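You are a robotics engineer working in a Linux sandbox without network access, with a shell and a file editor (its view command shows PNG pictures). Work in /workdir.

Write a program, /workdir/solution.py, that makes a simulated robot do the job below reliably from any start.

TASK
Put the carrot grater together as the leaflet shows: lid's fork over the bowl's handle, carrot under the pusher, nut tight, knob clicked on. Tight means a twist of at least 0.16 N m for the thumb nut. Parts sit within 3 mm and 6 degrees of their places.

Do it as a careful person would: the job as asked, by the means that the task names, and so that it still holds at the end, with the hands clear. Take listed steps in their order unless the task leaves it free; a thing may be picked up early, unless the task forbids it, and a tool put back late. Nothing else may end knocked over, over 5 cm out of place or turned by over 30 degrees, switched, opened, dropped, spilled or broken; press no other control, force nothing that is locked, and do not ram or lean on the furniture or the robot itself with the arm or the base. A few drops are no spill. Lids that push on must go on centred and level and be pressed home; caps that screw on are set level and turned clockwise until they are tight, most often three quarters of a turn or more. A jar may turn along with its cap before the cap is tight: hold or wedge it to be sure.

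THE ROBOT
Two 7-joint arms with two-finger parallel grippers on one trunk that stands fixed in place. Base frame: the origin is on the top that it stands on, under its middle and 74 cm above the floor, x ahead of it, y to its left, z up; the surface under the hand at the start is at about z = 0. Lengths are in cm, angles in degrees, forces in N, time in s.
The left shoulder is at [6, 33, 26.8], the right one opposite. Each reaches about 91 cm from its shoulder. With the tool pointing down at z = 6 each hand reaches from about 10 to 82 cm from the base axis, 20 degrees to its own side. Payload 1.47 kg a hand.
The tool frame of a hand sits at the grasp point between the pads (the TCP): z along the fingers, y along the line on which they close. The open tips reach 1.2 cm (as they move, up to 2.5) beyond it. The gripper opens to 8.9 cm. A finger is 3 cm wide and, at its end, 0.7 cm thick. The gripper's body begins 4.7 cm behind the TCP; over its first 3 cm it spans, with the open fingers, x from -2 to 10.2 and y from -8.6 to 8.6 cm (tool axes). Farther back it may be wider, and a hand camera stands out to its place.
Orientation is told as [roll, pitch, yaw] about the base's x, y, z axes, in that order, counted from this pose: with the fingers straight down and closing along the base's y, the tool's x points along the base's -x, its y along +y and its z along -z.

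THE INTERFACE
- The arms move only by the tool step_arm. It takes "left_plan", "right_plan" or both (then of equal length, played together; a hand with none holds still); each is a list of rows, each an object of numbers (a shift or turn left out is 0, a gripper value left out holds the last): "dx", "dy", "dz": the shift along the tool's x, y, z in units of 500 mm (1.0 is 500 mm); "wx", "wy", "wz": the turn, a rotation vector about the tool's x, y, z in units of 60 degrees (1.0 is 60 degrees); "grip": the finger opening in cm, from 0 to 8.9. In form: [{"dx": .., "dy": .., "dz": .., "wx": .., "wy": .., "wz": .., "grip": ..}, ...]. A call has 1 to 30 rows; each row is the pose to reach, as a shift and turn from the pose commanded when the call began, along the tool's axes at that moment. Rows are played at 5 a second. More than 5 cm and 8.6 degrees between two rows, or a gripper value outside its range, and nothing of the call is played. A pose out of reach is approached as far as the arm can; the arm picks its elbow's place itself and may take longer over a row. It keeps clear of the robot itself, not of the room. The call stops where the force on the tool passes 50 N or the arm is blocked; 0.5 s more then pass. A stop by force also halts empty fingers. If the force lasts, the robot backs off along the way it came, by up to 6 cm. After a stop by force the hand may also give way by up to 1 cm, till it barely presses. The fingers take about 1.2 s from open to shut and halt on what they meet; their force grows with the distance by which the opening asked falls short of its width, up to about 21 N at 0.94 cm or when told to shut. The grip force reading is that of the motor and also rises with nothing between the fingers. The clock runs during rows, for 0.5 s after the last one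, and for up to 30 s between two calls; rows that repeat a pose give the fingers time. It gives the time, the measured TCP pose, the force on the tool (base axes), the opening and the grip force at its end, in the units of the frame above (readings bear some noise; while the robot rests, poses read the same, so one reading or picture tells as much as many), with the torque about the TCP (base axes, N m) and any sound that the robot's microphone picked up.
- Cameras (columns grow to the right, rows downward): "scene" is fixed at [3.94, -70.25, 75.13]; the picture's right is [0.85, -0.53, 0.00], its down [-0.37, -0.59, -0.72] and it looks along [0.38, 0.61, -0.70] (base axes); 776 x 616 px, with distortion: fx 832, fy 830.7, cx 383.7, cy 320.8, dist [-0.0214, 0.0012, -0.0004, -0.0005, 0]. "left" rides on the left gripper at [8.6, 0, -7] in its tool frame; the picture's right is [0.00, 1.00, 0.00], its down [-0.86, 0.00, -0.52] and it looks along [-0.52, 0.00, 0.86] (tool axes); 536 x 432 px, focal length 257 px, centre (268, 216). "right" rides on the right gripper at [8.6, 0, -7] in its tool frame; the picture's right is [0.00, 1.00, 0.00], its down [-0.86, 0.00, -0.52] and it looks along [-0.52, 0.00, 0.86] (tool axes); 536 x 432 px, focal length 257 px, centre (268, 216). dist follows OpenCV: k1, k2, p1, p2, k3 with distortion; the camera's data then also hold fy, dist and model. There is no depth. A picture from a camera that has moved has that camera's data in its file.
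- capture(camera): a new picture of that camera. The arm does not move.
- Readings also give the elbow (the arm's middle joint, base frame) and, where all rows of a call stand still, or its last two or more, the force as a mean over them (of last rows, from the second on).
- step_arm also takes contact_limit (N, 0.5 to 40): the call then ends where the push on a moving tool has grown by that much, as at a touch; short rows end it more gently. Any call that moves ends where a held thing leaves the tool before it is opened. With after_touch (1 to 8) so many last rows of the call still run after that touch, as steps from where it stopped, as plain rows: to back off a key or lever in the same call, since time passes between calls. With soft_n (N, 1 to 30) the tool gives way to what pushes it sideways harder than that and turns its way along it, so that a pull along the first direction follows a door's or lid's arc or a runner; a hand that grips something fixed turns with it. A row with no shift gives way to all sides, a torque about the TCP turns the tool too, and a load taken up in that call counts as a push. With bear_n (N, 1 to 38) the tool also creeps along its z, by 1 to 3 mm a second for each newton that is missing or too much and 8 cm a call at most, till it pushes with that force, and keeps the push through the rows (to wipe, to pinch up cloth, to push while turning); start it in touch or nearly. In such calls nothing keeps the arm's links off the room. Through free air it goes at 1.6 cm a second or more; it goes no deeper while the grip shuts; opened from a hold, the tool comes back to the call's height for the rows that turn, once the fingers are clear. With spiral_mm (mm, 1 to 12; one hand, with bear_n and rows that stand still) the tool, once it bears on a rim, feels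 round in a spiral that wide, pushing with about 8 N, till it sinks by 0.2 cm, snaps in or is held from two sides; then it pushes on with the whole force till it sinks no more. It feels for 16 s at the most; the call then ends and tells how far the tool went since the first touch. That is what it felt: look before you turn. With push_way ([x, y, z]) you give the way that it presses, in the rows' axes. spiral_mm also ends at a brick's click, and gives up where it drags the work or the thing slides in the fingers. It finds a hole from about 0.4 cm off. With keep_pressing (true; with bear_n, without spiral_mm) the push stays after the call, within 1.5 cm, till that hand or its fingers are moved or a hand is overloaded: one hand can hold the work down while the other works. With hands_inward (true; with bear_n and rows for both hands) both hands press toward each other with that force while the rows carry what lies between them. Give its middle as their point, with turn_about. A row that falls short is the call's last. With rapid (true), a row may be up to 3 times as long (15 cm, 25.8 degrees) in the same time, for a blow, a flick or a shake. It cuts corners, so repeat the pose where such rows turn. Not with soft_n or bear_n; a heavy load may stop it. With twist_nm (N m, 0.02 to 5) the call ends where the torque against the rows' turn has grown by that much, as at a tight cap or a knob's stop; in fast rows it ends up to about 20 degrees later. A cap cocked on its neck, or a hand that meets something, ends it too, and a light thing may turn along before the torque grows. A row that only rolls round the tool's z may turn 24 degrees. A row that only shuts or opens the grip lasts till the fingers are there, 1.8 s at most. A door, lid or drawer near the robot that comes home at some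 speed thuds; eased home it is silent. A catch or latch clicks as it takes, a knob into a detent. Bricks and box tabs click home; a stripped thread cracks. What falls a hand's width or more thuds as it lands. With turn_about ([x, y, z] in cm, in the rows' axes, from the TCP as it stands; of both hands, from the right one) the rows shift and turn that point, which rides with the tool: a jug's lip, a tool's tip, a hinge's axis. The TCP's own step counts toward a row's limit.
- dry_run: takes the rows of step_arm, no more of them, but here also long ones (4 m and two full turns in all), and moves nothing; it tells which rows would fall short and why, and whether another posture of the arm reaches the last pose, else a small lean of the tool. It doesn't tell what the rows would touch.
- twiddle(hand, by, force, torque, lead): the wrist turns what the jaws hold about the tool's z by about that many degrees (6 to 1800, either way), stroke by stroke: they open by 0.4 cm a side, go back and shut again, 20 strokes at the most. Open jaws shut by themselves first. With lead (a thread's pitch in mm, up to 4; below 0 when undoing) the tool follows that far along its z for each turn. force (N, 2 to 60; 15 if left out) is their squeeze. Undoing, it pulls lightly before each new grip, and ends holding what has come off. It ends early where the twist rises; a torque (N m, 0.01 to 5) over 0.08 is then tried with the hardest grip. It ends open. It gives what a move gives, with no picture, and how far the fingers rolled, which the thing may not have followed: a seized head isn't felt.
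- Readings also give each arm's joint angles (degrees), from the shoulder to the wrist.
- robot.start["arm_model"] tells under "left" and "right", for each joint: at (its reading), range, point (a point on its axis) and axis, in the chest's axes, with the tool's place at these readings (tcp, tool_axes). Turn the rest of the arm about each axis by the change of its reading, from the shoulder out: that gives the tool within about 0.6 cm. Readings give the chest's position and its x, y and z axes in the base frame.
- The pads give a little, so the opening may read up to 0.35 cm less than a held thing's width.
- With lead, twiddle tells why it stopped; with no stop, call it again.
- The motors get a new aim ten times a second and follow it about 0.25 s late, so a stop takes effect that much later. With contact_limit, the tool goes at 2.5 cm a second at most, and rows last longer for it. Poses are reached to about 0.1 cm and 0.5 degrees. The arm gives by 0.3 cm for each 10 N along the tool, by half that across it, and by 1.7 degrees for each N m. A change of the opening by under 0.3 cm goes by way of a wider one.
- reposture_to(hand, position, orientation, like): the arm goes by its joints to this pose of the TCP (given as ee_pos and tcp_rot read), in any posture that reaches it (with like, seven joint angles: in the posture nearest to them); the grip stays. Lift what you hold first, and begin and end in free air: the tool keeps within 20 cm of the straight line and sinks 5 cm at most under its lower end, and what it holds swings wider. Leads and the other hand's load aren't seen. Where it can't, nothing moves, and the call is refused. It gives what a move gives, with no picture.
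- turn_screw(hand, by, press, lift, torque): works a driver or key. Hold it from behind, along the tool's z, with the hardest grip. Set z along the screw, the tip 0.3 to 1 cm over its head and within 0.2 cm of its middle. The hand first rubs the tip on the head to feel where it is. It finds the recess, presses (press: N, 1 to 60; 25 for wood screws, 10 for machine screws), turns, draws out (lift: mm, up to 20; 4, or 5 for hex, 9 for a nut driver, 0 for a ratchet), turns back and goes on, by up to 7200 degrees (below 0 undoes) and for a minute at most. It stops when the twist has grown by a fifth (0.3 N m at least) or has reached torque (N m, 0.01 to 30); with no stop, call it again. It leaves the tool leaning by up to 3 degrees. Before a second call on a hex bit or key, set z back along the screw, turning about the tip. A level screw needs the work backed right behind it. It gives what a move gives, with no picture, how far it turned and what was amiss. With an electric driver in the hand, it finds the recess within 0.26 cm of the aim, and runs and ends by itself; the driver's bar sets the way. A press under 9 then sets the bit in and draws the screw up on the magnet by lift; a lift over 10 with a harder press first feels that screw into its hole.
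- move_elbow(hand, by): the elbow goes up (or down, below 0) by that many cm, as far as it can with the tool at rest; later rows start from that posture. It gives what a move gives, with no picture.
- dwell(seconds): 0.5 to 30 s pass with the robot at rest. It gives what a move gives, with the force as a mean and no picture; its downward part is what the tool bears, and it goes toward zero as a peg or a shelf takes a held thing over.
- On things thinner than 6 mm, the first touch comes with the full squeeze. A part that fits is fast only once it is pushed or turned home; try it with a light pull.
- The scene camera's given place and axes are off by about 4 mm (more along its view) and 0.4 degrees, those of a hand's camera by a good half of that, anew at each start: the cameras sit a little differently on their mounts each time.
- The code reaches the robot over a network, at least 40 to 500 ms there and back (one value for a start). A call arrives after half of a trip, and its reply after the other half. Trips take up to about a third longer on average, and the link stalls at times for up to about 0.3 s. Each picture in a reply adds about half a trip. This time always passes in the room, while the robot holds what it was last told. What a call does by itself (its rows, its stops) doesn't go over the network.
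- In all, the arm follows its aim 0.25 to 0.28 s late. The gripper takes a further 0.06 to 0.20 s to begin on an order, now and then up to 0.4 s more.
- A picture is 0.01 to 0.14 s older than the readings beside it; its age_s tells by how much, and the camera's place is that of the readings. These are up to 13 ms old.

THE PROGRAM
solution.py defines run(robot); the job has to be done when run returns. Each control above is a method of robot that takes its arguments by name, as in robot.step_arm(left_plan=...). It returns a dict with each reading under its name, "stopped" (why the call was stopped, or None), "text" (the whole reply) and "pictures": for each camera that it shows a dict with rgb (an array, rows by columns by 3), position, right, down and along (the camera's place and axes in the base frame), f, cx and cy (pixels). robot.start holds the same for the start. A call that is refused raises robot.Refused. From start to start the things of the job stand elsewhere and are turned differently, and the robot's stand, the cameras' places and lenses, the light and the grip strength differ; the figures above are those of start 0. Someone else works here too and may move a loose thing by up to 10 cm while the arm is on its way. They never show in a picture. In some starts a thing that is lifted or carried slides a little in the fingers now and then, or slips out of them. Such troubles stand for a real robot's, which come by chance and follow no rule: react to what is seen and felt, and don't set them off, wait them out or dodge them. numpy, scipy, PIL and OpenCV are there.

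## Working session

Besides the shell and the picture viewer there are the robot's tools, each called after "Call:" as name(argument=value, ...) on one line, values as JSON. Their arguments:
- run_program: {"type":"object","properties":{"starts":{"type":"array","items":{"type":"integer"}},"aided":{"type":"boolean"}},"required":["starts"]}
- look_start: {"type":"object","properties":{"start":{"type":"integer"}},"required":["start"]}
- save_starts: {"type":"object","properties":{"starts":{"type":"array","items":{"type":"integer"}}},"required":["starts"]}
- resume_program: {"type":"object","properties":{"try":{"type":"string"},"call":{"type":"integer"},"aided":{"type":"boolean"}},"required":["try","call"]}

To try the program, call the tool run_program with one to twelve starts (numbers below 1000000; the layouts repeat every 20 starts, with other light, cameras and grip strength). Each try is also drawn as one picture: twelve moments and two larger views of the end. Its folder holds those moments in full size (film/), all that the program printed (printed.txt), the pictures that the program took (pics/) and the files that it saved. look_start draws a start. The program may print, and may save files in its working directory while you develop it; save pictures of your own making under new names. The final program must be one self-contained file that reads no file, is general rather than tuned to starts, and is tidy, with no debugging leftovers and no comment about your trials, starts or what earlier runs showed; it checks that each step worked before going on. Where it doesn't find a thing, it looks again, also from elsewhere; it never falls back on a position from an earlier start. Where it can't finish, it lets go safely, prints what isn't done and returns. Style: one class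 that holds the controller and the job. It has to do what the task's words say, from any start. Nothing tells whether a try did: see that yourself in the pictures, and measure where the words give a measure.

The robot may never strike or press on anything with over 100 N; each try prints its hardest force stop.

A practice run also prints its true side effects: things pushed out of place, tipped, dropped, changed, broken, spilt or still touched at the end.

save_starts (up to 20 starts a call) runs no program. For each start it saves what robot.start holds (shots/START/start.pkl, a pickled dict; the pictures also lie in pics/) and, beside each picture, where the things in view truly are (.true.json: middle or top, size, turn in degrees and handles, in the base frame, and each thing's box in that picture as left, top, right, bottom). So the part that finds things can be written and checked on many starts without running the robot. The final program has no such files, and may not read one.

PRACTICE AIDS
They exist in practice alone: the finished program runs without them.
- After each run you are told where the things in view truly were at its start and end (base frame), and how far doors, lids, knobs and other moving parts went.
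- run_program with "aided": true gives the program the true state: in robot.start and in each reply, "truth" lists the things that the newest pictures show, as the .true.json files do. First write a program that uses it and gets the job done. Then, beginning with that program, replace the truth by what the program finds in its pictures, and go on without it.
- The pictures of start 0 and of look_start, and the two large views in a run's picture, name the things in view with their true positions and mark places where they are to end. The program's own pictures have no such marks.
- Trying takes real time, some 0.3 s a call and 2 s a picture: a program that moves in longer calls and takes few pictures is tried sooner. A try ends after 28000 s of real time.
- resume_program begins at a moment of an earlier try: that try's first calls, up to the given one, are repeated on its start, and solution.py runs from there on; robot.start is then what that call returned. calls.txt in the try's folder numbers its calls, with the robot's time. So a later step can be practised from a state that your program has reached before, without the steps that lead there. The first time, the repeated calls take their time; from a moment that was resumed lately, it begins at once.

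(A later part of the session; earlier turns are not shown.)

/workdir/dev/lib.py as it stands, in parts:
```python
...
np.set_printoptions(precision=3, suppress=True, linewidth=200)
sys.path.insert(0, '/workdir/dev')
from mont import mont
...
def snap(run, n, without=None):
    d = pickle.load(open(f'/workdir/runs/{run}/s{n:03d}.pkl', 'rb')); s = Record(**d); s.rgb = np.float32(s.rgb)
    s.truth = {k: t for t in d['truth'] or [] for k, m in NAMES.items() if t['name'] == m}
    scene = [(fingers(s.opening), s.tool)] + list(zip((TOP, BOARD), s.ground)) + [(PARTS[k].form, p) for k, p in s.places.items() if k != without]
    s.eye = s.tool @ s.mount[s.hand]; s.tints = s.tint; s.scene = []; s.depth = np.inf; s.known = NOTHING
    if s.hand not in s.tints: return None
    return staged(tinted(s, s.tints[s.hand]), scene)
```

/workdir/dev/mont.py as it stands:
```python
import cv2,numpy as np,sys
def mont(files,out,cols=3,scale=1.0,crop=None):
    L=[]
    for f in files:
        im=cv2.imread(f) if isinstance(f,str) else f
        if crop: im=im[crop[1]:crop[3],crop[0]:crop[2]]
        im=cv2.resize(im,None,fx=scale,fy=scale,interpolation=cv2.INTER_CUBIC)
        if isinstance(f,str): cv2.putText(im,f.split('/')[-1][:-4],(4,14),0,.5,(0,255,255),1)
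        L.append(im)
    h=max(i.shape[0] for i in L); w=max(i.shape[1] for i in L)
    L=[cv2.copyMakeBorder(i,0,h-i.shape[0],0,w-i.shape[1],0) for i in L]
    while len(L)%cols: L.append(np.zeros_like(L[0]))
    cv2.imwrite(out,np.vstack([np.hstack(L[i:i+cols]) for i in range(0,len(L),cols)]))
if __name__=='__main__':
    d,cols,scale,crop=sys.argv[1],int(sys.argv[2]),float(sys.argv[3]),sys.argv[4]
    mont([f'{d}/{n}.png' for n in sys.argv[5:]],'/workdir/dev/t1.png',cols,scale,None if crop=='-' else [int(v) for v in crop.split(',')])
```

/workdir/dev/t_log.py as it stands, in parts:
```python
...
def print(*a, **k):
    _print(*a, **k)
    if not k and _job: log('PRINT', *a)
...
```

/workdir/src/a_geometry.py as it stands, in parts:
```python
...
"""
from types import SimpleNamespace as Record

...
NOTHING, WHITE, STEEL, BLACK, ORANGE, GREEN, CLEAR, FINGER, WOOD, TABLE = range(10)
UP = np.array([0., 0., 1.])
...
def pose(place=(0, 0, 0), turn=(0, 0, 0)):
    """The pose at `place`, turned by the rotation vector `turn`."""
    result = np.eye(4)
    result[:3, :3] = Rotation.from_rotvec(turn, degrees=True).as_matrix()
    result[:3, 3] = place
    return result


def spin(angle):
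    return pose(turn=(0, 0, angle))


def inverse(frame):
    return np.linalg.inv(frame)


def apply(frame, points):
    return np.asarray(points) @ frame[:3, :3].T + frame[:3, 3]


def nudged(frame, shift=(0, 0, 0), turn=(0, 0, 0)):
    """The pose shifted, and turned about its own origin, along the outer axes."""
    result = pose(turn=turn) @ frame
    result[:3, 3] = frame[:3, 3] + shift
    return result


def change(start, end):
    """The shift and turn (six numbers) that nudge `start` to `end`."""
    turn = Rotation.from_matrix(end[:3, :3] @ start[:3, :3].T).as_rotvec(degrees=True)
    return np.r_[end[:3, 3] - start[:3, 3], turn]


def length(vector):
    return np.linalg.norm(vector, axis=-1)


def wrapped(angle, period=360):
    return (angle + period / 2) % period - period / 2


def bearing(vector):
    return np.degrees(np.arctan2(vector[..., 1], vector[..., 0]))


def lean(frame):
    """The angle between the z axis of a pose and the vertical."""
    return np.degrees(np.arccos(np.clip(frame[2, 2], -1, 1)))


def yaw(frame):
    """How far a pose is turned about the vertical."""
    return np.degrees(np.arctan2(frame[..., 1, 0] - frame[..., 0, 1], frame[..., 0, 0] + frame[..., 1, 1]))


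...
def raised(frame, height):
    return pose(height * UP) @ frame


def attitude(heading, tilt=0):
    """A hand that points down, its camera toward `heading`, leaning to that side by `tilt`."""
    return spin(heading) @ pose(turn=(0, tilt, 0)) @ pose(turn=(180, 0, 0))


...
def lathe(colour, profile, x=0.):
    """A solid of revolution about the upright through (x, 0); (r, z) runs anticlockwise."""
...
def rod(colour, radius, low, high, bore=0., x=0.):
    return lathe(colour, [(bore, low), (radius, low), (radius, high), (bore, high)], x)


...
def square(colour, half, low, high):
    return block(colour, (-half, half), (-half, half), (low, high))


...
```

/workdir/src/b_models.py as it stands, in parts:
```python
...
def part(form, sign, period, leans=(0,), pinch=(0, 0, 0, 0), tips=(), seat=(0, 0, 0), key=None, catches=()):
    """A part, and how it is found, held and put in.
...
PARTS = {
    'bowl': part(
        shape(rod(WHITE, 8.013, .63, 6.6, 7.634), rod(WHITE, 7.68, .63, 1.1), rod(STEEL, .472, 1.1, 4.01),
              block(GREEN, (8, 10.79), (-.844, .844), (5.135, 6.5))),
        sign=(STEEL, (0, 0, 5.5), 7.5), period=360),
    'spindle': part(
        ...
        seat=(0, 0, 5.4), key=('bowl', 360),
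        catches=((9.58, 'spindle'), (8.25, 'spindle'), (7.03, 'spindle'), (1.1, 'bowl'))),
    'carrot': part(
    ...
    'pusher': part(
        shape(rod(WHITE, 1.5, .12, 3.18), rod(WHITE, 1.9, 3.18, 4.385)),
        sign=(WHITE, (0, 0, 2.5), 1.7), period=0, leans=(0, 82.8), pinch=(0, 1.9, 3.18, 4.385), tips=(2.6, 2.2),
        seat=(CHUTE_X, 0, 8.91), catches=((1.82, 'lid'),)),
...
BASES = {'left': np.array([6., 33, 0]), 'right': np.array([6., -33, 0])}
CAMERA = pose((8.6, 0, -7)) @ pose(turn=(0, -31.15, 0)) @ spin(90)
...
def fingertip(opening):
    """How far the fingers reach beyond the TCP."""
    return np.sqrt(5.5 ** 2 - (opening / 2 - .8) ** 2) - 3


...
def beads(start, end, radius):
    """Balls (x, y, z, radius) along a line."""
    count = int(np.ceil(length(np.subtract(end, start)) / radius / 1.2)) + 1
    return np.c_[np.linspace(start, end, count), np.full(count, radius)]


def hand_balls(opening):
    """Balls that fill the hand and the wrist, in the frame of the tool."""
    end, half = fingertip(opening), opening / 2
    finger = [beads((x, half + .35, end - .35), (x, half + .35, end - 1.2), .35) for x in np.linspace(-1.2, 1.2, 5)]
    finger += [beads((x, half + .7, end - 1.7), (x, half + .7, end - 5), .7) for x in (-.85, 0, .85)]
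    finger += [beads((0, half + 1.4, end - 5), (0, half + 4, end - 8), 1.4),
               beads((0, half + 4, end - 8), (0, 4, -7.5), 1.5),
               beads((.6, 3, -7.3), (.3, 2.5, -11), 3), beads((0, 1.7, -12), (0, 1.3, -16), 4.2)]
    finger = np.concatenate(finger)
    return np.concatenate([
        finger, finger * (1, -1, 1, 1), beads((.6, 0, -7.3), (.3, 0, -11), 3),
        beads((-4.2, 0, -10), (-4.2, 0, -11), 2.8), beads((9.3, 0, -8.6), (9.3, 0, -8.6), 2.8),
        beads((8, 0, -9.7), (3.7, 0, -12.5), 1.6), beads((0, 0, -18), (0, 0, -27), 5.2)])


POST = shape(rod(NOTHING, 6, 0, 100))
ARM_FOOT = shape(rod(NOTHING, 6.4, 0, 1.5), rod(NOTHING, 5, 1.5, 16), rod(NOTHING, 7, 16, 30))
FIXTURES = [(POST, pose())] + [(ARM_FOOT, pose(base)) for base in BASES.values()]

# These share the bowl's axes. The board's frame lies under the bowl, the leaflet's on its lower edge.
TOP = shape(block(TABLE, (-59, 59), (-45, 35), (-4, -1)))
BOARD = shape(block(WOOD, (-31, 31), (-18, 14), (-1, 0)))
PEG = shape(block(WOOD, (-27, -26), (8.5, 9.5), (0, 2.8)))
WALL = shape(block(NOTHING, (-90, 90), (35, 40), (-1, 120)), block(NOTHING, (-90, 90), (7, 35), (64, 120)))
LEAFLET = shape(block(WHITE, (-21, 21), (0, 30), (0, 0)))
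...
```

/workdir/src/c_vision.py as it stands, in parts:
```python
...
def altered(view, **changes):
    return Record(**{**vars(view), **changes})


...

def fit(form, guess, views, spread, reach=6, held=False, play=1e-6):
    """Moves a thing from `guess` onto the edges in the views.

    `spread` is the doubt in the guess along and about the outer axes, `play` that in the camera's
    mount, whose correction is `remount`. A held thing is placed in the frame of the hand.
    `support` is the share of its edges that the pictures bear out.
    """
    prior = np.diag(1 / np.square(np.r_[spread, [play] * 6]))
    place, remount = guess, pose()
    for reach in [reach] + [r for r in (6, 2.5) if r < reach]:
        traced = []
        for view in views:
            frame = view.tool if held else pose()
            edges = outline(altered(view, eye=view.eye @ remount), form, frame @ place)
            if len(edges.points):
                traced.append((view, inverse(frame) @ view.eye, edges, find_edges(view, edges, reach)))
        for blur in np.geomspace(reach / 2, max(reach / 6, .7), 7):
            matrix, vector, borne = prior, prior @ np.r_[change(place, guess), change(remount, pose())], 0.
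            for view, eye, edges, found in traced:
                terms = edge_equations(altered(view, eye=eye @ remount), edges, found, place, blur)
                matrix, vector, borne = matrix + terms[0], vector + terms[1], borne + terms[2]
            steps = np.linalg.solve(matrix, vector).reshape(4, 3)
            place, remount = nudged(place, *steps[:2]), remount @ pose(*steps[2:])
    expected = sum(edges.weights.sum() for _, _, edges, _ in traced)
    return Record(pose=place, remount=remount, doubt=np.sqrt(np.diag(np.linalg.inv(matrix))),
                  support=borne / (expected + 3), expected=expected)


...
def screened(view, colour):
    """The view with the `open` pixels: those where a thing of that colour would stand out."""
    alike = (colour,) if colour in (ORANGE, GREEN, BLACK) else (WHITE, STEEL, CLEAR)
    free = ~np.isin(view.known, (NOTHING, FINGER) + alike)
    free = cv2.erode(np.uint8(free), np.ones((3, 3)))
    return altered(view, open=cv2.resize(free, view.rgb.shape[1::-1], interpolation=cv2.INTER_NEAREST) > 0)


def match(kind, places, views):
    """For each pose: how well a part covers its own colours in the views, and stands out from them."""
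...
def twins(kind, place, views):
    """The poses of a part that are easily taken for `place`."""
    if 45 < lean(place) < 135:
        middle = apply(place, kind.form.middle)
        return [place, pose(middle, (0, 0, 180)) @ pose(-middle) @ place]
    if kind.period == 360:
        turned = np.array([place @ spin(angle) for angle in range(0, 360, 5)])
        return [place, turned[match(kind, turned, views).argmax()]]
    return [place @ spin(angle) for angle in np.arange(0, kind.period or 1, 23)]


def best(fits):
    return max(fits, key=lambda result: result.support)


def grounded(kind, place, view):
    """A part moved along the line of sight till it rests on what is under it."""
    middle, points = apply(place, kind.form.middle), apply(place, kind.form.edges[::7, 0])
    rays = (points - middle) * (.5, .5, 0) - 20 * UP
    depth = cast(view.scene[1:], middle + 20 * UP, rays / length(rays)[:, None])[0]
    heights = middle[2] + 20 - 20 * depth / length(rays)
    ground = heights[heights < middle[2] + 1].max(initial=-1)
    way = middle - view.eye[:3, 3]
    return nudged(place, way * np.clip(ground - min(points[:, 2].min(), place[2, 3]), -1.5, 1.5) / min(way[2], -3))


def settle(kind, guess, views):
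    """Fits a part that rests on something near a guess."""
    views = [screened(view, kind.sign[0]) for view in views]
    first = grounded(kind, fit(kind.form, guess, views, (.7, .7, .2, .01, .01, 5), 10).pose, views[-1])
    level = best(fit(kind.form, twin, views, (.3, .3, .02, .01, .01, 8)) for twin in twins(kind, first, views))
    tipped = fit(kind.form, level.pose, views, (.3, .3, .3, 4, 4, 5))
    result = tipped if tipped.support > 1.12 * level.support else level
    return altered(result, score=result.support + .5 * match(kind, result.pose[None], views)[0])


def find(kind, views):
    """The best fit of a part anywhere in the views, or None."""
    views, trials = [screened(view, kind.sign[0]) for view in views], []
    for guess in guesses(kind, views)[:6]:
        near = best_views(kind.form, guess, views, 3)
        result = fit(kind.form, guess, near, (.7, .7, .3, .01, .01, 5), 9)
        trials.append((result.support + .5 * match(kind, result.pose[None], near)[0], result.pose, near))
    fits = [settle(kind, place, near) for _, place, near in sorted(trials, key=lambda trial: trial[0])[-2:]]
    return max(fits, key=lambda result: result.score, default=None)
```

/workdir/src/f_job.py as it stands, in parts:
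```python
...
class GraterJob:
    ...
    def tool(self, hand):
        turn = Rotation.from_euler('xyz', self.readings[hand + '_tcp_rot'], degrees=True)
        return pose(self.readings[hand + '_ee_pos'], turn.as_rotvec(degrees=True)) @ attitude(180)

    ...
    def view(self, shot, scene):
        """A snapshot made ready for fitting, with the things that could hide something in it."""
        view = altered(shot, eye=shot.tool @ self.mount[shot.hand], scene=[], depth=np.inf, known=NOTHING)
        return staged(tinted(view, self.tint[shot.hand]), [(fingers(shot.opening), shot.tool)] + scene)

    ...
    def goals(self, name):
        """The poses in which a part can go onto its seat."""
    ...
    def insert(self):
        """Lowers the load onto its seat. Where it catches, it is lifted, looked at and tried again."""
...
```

```bash
cd /workdir; cp -r src /tmp/src_030; python3 - <<'EOF'
import re
def sub(f, a, b):
    s = open(f).read(); assert s.count(a) == 1, (f, a, s.count(a)); open(f, 'w').write(s.replace(a, b))
A, B, C = 'src/a_geometry.py', 'src/b_models.py', 'src/c_vision.py'
sub(A, '''def wrapped(''', '''def apart(start, end):
    """The distance between two poses; ten degrees count as a centimetre."""
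    return length(change(start, end) * (1, 1, 1, .1, .1, .1))


def wrapped(''')
sub(A, '''def attitude(''', '''def about(point, turn):
    """The motion that turns things about a point."""
    return pose(point, turn) @ pose(np.negative(point))


def attitude(''')
sub(B, "rod(WHITE, 1.9, 3.18, 4.385)),", "lathe(WHITE, [(0, 3.18), (1.9, 3.18), (1.85, 4.35), (0, 4.35)])),")
sub(B, "pinch=(0, 1.9, 3.18, 4.385)", "pinch=(0, 1.9, 3.18, 4.35)")
sub(B, "catches=((9.58, 'spindle'),", "catches=((10.8, 'spindle'), (9.58, 'spindle'),")
sub(B, '''def hand_balls(opening):
    """Balls that fill the hand and the wrist, in the frame of the tool."""
''', '''def hand_balls(opening, slack=0.):
    """Balls that fill the hand and the wrist, in the frame of the tool. They swell by `slack` for each cm."""
''')
sub(B, '''    return np.concatenate([
        finger, finger''', '''    balls = np.concatenate([
        finger, finger''')
sub(B, '''beads((0, 0, -18), (0, 0, -27), 5.2)])
''', '''beads((0, 0, -18), (0, 0, -27), 5.2)])
    balls[:, 3] += slack * np.minimum(end - balls[:, 2], 12)
    return balls


def load_balls(form, grip):
    """Balls that fill a held part down to its foot, in the frame of the tool."""
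    points = form.edges[:, 0]
    points = np.concatenate([points] + [points * (share, share, 0) for share in np.linspace(.1, 1, 8)])
    points = np.unique(np.round(points), axis=0)
    return np.c_[apply(grip, points), np.full(len(points), .5)]
''')
sub(C, '''def fit(form, guess, views, spread, reach=6, held=False, play=1e-6):
    """Moves a thing from `guess` onto the edges in the views.

    `spread` is the doubt in the guess along and about the outer axes, `play` that in the camera's
    mount, whose correction is `remount`. A held thing is placed in the frame of the hand.
    `support` is the share of its edges that the pictures bear out.
    """
    prior = np.diag(1 / np.square(np.r_[spread, [play] * 6]))
''', '''def fit(form, guess, views, spread, reach=6, pads=None, play=1e-6):
    """Moves a thing from `guess` onto the edges in the views.

    `spread` is the doubt in the guess along and about the outer axes, `play` that in the camera's
    mount, whose correction is `remount`. A held thing is placed in the frame of the hand, and its
    spread refers to the frame `pads`. `support` is the share of the edges that the pictures bear out.
    """
    measure = np.eye(12)
    if pads is not None:
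        measure[:3, :3] = measure[3:6, 3:6] = pads[:3, :3].T
        measure[:3, 3:6] = np.radians(np.cross(pads[:3, 3] - guess[:3, 3], pads[:3, :3].T))
    prior = measure.T @ np.diag(1 / np.square(np.r_[spread, [play] * 6])) @ measure
''')
sub(C, "frame = view.tool if held else pose()", "frame = pose() if pads is None else view.tool")
sub(C, '''    return Record(pose=place, remount=remount, doubt=np.sqrt(np.diag(np.linalg.inv(matrix))),
                  support=borne / (expected + 3), expected=expected)
''', '''    return Record(pose=place, remount=remount, support=borne / (expected + 3), expected=expected)


def best(fits):
    return max(fits, key=lambda result: result.support)


def pad_frame(kind, grip):
    """Where the pads touch a held part, with y from pad to pad and z along the part."""
    axis = apply(grip, [(kind.pinch.x, 0, z) for z in np.linspace(kind.pinch.low, kind.pinch.high, 20)])
    middle = axis[length(axis - (fingertip(2 * kind.pinch.radius) - 1) * UP).argmin()]
    return pose(middle, (0, np.degrees(np.arctan2(grip[0, 2], grip[2, 2])), 0))


def squeezed(kind, grip):
    """A grip as the pads leave it: they centre the part and set it straight between them."""
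    pads = pad_frame(kind, grip)
    straighten = about(pads[:3, 3], np.degrees(np.cross(grip[:3, 2], pads[:3, 2])))
    return pose((0, -pads[1, 3], 0)) @ straighten @ grip


def fit_held(kind, grip, views):
    """Fits a held part, which may have slid along the pads or swung about them."""
    pads, down = pad_frame(kind, grip), CAMERA[:3, 1]
    firm = fit(kind.form, grip, views, (.02, .02, .02, .3, .3, .3), pads=pads)
    slides = [pose(), pose(.6 * down), pose(-.6 * down)] + [about(pads[:3, 3], (0, turn, 0)) for turn in (-8, 8)]
    loose = best(fit(kind.form, slide @ grip, views, (.4, .03, .4, .7, 6, 4), 14, slide @ pads) for slide in slides)
    return loose if loose.support > 1.08 * firm.support else firm
''')
sub(C, '''def best(fits):
    return max(fits, key=lambda result: result.support)


def grounded''', '''def grounded''')
sub(C, '''        middle = apply(place, kind.form.middle)
        return [place, pose(middle, (0, 0, 180)) @ pose(-middle) @ place]
''', '''        return [place, about(apply(place, kind.form.middle), (0, 0, 180)) @ place]
''')
s = open(C).read()
a = s.index('def settle('); b = s.index('def find(kind')
s = s[:a] + '''def levelled(kind, place):
    """A part tipped about its middle into the nearest of the angles at which it can rest."""
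    axis = np.cross(UP, place[:3, 2])
    rest = min(kind.leans, key=lambda angle: abs(angle - lean(place)))
    return about(apply(place, kind.form.middle), axis * (rest - lean(place)) / (length(axis) + 1e-9)) @ place


def settle(kind, guess, views):
    """Fits a part near a guess. It rests squarely on something unless it clearly looks tipped."""
    def turned(place, spread):
        return best(fit(kind.form, twin, views, spread) for twin in twins(kind, place, views))

    views = [screened(view, kind.sign[0]) for view in views]
    first = fit(kind.form, guess, views, (.7, .7, .2, .01, .01, 5), 10).pose
    result = turned(grounded(kind, levelled(kind, first), views[-1]), (.3, .3, .02, .01, .01, 8))
    tipped = best(fit(kind.form, place, views, (.3, .3, .3, 4, 4, 5)) for place in (result.pose, first))
    if tipped.support > 1.12 * result.support:
        result = turned(tipped.pose, (.2, .2, .2, 2, 2, 8))
    return altered(result, score=result.support + .5 * match(kind, result.pose[None], views)[0])


''' + s[b:]
open(C, 'w').write(s)
EOF
cat > src/d_planning.py <<'EOF'

# ---------------------------------------------------------------- routes

def polar(hand, tool):
    """A tool pose as its arm sees it: radius, azimuth, height, the wrist's roll and two leans."""
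    heading, offset = yaw(tool @ attitude(0)), tool[:3, 3] - BASES[hand]
    return np.r_[length(offset[:2]), bearing(offset), offset[2], wrapped(heading - bearing(offset)),
                 change(pose(), spin(-heading) @ tool @ attitude(0))[3:5]]


def from_polar(hand, values):
    radius, azimuth, height, roll, *leans = values
    return (pose(BASES[hand], (0, 0, azimuth)) @ pose((radius, 0, height), (0, 0, roll))
            @ pose(turn=(*leans, 0)) @ attitude(0))


def swing(hand, start, end, step):
    """Poses round the arm's foot from `start` to `end`, about `step` apart, that begin and end gently."""
    first = polar(hand, start)
    way = polar(hand, end) - first
    distance = length([way[0], way[2], np.radians(way[1]) * max(first[0], first[0] + way[0])])
    turn = abs(way[1] + way[3]) + length(way[4:])
    shares = np.linspace(0, 1, int(max(distance / step, turn / (2.2 + step))) + 2)[1:]
    return [from_polar(hand, first + way * share ** 2 * (3 - 2 * share)) for share in shares]


def line(start, end, step):
    """Poses along the straight way from `start` to `end`, at most `step` apart."""
    way = change(start, end)
    count = int(max(length(way[:3]) / step, length(way[3:]) / min(2.2 + 2 * step, 8))) + 1
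    return [nudged(start, *(way * share).reshape(2, 3)) for share in np.linspace(0, 1, count + 1)[1:]]


def arch(hand, start, end, level, step):
    """Poses that go up to a level, across and down."""
    first, last = (raised(tool, max(level - tool[2, 3], 0)) for tool in (start, end))
    return line(start, first, step) + swing(hand, first, last, step) + line(last, end, step)


def nearest(poses, tool):
    """The pose on a way that a tool has got to."""
    index = min(range(len(poses)), key=lambda i: apart(poses[i], tool))
    around = poses[max(index - 1, 0):index + 2]
    return min((place for pair in zip(around, around[1:]) for place in [pair[0]] + line(*pair, .03)),
               key=lambda place: apart(place, tool))


def descent(start, end, catches):
    """Heights on the way down, close together near the catches and the end."""
    heights = [start]
    while heights[-1] > end:
        careful = any(-.35 < heights[-1] - catch < .75 for catch in (*catches, end + .1))
        heights.append(max(heights[-1] - (.09 if careful else .4), end))
    return heights


def rows(start, poses):
    """The poses as rows of step_arm."""
    steps = [change(pose(), inverse(start) @ place) / (50, 50, 50, 60, 60, 60) for place in poses]
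    return [dict(zip(('dx', 'dy', 'dz', 'wx', 'wy', 'wz'), step.tolist())) for step in steps]


def gap(centres, radii, scene):
    """The least distance between some balls and a scene, up to 5 cm."""
    least = 5.
    for form, place in scene:
        local = apply(inverse(place), centres)
        near = length(local - form.middle) < form.radius + radii + least
        for solid in form.solids if near.any() else ():
            least = min(least, (solid.distance(local[near]) - radii[near]).min())
    return least


def clearance(hand, tools, balls, scene):
    """The least distance between a scene and the balls of a hand, with its wrist, at some poses."""
    tools = np.reshape(tools, (-1, 4, 4))
    centres = tools[:, None, :3, 3] + balls[:, :3] @ tools[:, :3, :3].transpose(0, 2, 1)
    axis = tools[:, :3, 2]
    wrist = tools[:, :3, 3] - 27 * axis
    inward = BASES[hand] + 50 * UP - wrist
    inward -= axis * (inward * axis).sum(axis=1)[:, None]
    housing = wrist + 7.6 * inward / length(inward)[:, None]
    return gap(np.r_[centres.reshape(-1, 3), housing],
               np.r_[np.tile(balls[:, 3], len(tools)), np.full(len(tools), 5.5)], scene)


def route(hand, start, end, balls, scene, step, lowest):
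    """The lowest clear way between two poses. It is empty if there is none."""
    margin = min(1.5, clearance(hand, [start, end], balls, scene)) - .2
    for level in np.arange(max(min(start[2, 3], end[2, 3]), lowest), 50, 2.5):
        if clearance(hand, arch(hand, start, end, level, 1.5), balls, scene) > margin:
            return arch(hand, start, end, level, step)
    return []


def strain(hand, tools):
    """How awkward poses are for an arm: about 1 when they are hard, and endless out of reach."""
    def beyond(excess, scale):
        return (np.maximum(excess, 0) / scale) ** 2

    offset = tools[..., :3, 3] - BASES[hand]
    wrist = offset - 27 * (tools[..., :3, 2] + UP)
    near, far = length(wrist[..., :2]), length(wrist)
    slope = np.radians(np.interp(far, (30, 45, 70), (72, 62, 30))) - np.arctan2(wrist[..., 2], near)
    slope = np.minimum(slope, np.radians(70))
    forearm = wrist * (1, 1, 0) * (np.cos(slope) / near)[..., None] - np.sin(slope)[..., None] * UP
    forearm = np.einsum('...i,...ij->...j', forearm, tools[..., :3, :3])
    roll, bend = bearing(forearm), np.degrees(np.arccos(np.clip(forearm[..., 2], -1, 1)))
    crowding = length((tools[..., :3, 3] + BASES[hand] * (-1, 1, 0))[..., :2])
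    cost = ((roll / 150) ** 4 + beyond(30 - bend, 20) + beyond(bend - 100, 40) + beyond(27 - far, 8)
            + beyond(far - 45, 22) + beyond(32 - crowding, 12))
    wound = (abs(roll) > 165) | (abs(wrapped(yaw(tools @ attitude(0)) - bearing(offset))) > 160)
    return np.where(wound | (abs(bearing(offset)) > 110) | (far > 70) | (far < 18) | (near < 12), np.inf, cost)


def viewpoint(spot, distance, heading, tilt):
    """The tool pose whose camera looks straight at `spot`."""
    return pose(spot) @ attitude(heading, tilt) @ pose(-CAMERA[:3, 3] - distance * CAMERA[:3, 2])
EOF
cat > src/e_grasps.py <<'EOF'

# ---------------------------------------------------------------- grasps

def holds(kind, lying):
    """Ways to pinch a part with the camera toward its x axis: their cost, and the tool in its frame."""
    end = fingertip(2 * kind.pinch.radius)
    axis = np.arange(kind.pinch.low, kind.pinch.high, .05)[:, None] * UP
    tilts = (35, 45, 55, 70, 90) if lying else (0, 15, 30, 40, 50)
    for tilt, tip in product(np.unique(np.outer(tilts, (-1, 1))), kind.tips):
        for past in (.8, .4, 0, -.4) if lying else (min(abs(tilt) / 40, .75),):
            middle = (-past * np.sign(tilt), 0, tip + 1.5 * abs(np.sin(np.radians(tilt))))
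            hold = pose(middle) @ attitude(0, tilt) @ pose(-end * UP)
            across, _, along = apply(inverse(hold), axis).T
            contact = .05 * ((abs(across) < 1.5) & (along < end - .1) & (along > end - 3.5)).sum()
            if contact > .5:
                yield .3 * (tilt / 45) ** 2 + .2 * (tilt > 0) + .4 / contact + .02 * kind.tips.index(tip), hold


def tip_height(kind, grip):
    """The height of the fingers' lowest corner over the foot of a held part."""
    end = fingertip(2 * kind.pinch.radius)
    return apply(inverse(grip), [(-1.5, 0, end), (1.5, 0, end)])[:, 2].min()


def grasps(kind, start, goals, ground, others, reluctance, fits):
    """Grasps that take a part from `start` to one of the `goals`, the easiest first.

    The hand may come close to the `ground` but should keep off the `others`.
    `reluctance(hand, tool)` adds to the cost of a grasp.
    `fits(hand, balls, grip, goal)` tells whether there is room for the hand at a goal.
    """
    lying, width = lean(start) > 45, 2 * kind.pinch.radius
    costs, options = [], []
    for cost, hold in holds(kind, lying):
        upper_side = bearing(start[2, :2]) + 180 * (hold[0, 2] > 0)
        for turn, hand in product((upper_side,) if lying else range(0, 360, 15), BASES):
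            grasp = pose((kind.pinch.x, 0, 0), (0, 0, turn)) @ hold
            costs.append(cost + reluctance(hand, start @ grasp) + strain(hand, start @ grasp)
                         + strain(hand, np.array(goals) @ grasp))
            options.append((hand, grasp))
    itself, hover = [(kind.form, start)], max(apply(start, kind.form.edges[:, 0])[:, 2].max() / 2, 5)
    for margin, spare, slack in ((.7, 2.2, .07), (.1, 1.2, 0)):
        done, wide, narrow = set(), hand_balls(width + spare, slack), hand_balls(width + .5, slack)
        for index in np.argsort(costs, axis=None)[:np.isfinite(costs).sum()]:
            option, goal = divmod(index, len(goals))
            if option in done:
                continue
            hand, grasp = options[option]
            tools = [raised(start @ grasp, height) for height in (0, 1, 2.5, hover)]
            if (clearance(hand, tools[0], narrow, ground + itself) < .1
                    or clearance(hand, tools, wide, ground + itself) < .1
                    or clearance(hand, tools, wide, others) < margin):
                done.add(option)
            elif fits(hand, hand_balls(width + 1, slack), inverse(grasp), goals[goal]):
                done.add(option)
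                yield Record(hand=hand, tool=tools[0], hover=tools[-1], opening=width + spare,
                             grip=inverse(grasp), goal=goals[goal])
EOF
sed -i 's/^from types import SimpleNamespace as Record/from itertools import product\nfrom types import SimpleNamespace as Record/' src/a_geometry.py
cat > dev/slide.py <<'EOF'
import sys,re; sys.path.insert(0,'/workdir/dev')
from lib import *
np.set_printoptions(precision=2)
for run,ns in (('030_start5',(20,27,37,44,51,59,82)),('030_start15',(20,33,42,56))):
    for n in ns:
        v=snap(run,n); name,grip=v.load; k=PARTS[name]; o=[]; t0=time.time()
        g0=grip; grip=squeezed(k,grip); sq=change(g0,grip); grip=fit_held(k,grip,[v]).pose
        for sh,tu in (((0,0,0),0),((.2,0,0),0),((-.2,0,0),0),((.5,0,0),0),((-.5,0,0),0),((0,0,.5),0),((0,0,-.5),0),((-.35,0,.35),0),((.35,0,-.35),0),((.6,0,.6),0),((0,0,0),6),((0,0,0),-6),((0,0,0),12)):
            g=pose((0,0,2))@pose(sh,(0,tu,0))@pose((0,0,-2))@grip
            e=change(grip,fit_held(k,g,[v]).pose); o.append(f'{length(e[:2]):.2f}/{length(e[3:5]):.0f}')
        print(f'{name:8s}',*o,f'{(time.time()-t0)/13:.2f}s',sq)
EOF
export OMP_NUM_THREADS=1 OPENBLAS_NUM_THREADS=1; python3 dev/slide.py
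```

```text
spindle  0.02/0 0.07/1 0.08/0 0.21/2 0.15/2 0.04/2 0.12/1 0.09/1 0.25/1 0.24/2 0.10/1 0.04/1 0.12/4 0.59s [-0.   -0.02  0.   -0.08 -0.   -0.05]
disc     0.00/0 0.02/0 0.02/0 0.00/0 0.00/0 0.00/0 0.00/0 0.00/0 0.00/0 0.00/0 0.00/0 0.00/0 0.00/0 0.44s [-0.    0.02  0.   -0.01  0.   -0.01]
lid      0.00/0 0.03/0 0.02/0 0.05/1 0.05/1 0.02/1 0.00/0 0.00/0 0.05/1 0.06/1 0.02/1 0.00/0 0.06/1 0.69s [-0.    0.01  0.01  0.15  0.    0.  ]
carrot   0.02/0 0.09/0 0.04/0 0.04/0 0.04/0 0.04/0 0.04/0 0.04/0 0.04/0 0.04/0 0.04/0 0.04/0 0.04/0 0.38s [ 0.    0.01  0.    0.19  0.   -0.  ]
pusher   0.00/0 0.01/0 0.00/0 0.01/0 0.00/0 0.00/0 0.00/0 0.00/0 0.01/0 0.00/0 0.00/0 0.00/0 0.00/0 0.46s [-0.    0.02  0.   -0.31  0.   -0.08]
crank    0.01/0 0.11/0 0.09/0 0.11/0 0.11/0 0.12/0 0.10/0 0.11/0 0.10/0 0.11/0 0.10/0 0.10/0 0.10/0 0.38s [ 0.    0.01  0.   -0.01 -0.    0.  ]
nut      0.01/0 0.07/2 0.06/2 0.05/1 0.06/1 0.04/1 0.07/1 0.07/2 0.08/1 0.05/1 0.07/2 0.20/36 0.07/2 0.47s [-0.   -0.02  0.    2.44 -0.    0.01]
spindle  0.01/0 0.04/1 0.02/1 0.04/3 0.11/1 0.23/1 0.25/1 0.16/1 0.18/1 0.20/1 0.05/1 0.05/2 0.04/3 0.60s [-0.   -0.01  0.   -0.05  0.   -0.01]
disc     0.01/0 0.02/0 0.03/1 0.01/1 0.01/1 0.01/1 0.01/1 0.01/1 0.01/1 0.01/1 0.01/1 0.01/1 0.01/1 0.46s [-0.    0.06  0.    0.23 -0.    0.13]
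lid      0.00/0 0.00/0 0.01/0 0.00/0 0.08/2 0.00/0 0.00/0 0.00/0 0.00/0 0.00/0 0.00/0 0.00/0 0.00/0 0.62s [-0.   -0.02  0.    0.05 -0.    0.  ]
pusher   0.01/0 0.07/1 0.07/1 0.07/1 0.06/1 0.06/1 0.07/1 0.07/1 0.07/1 0.08/1 0.07/1 0.04/1 0.07/1 0.42s [ 0.   -0.02  0.   -0.31 -0.    0.  ]
```

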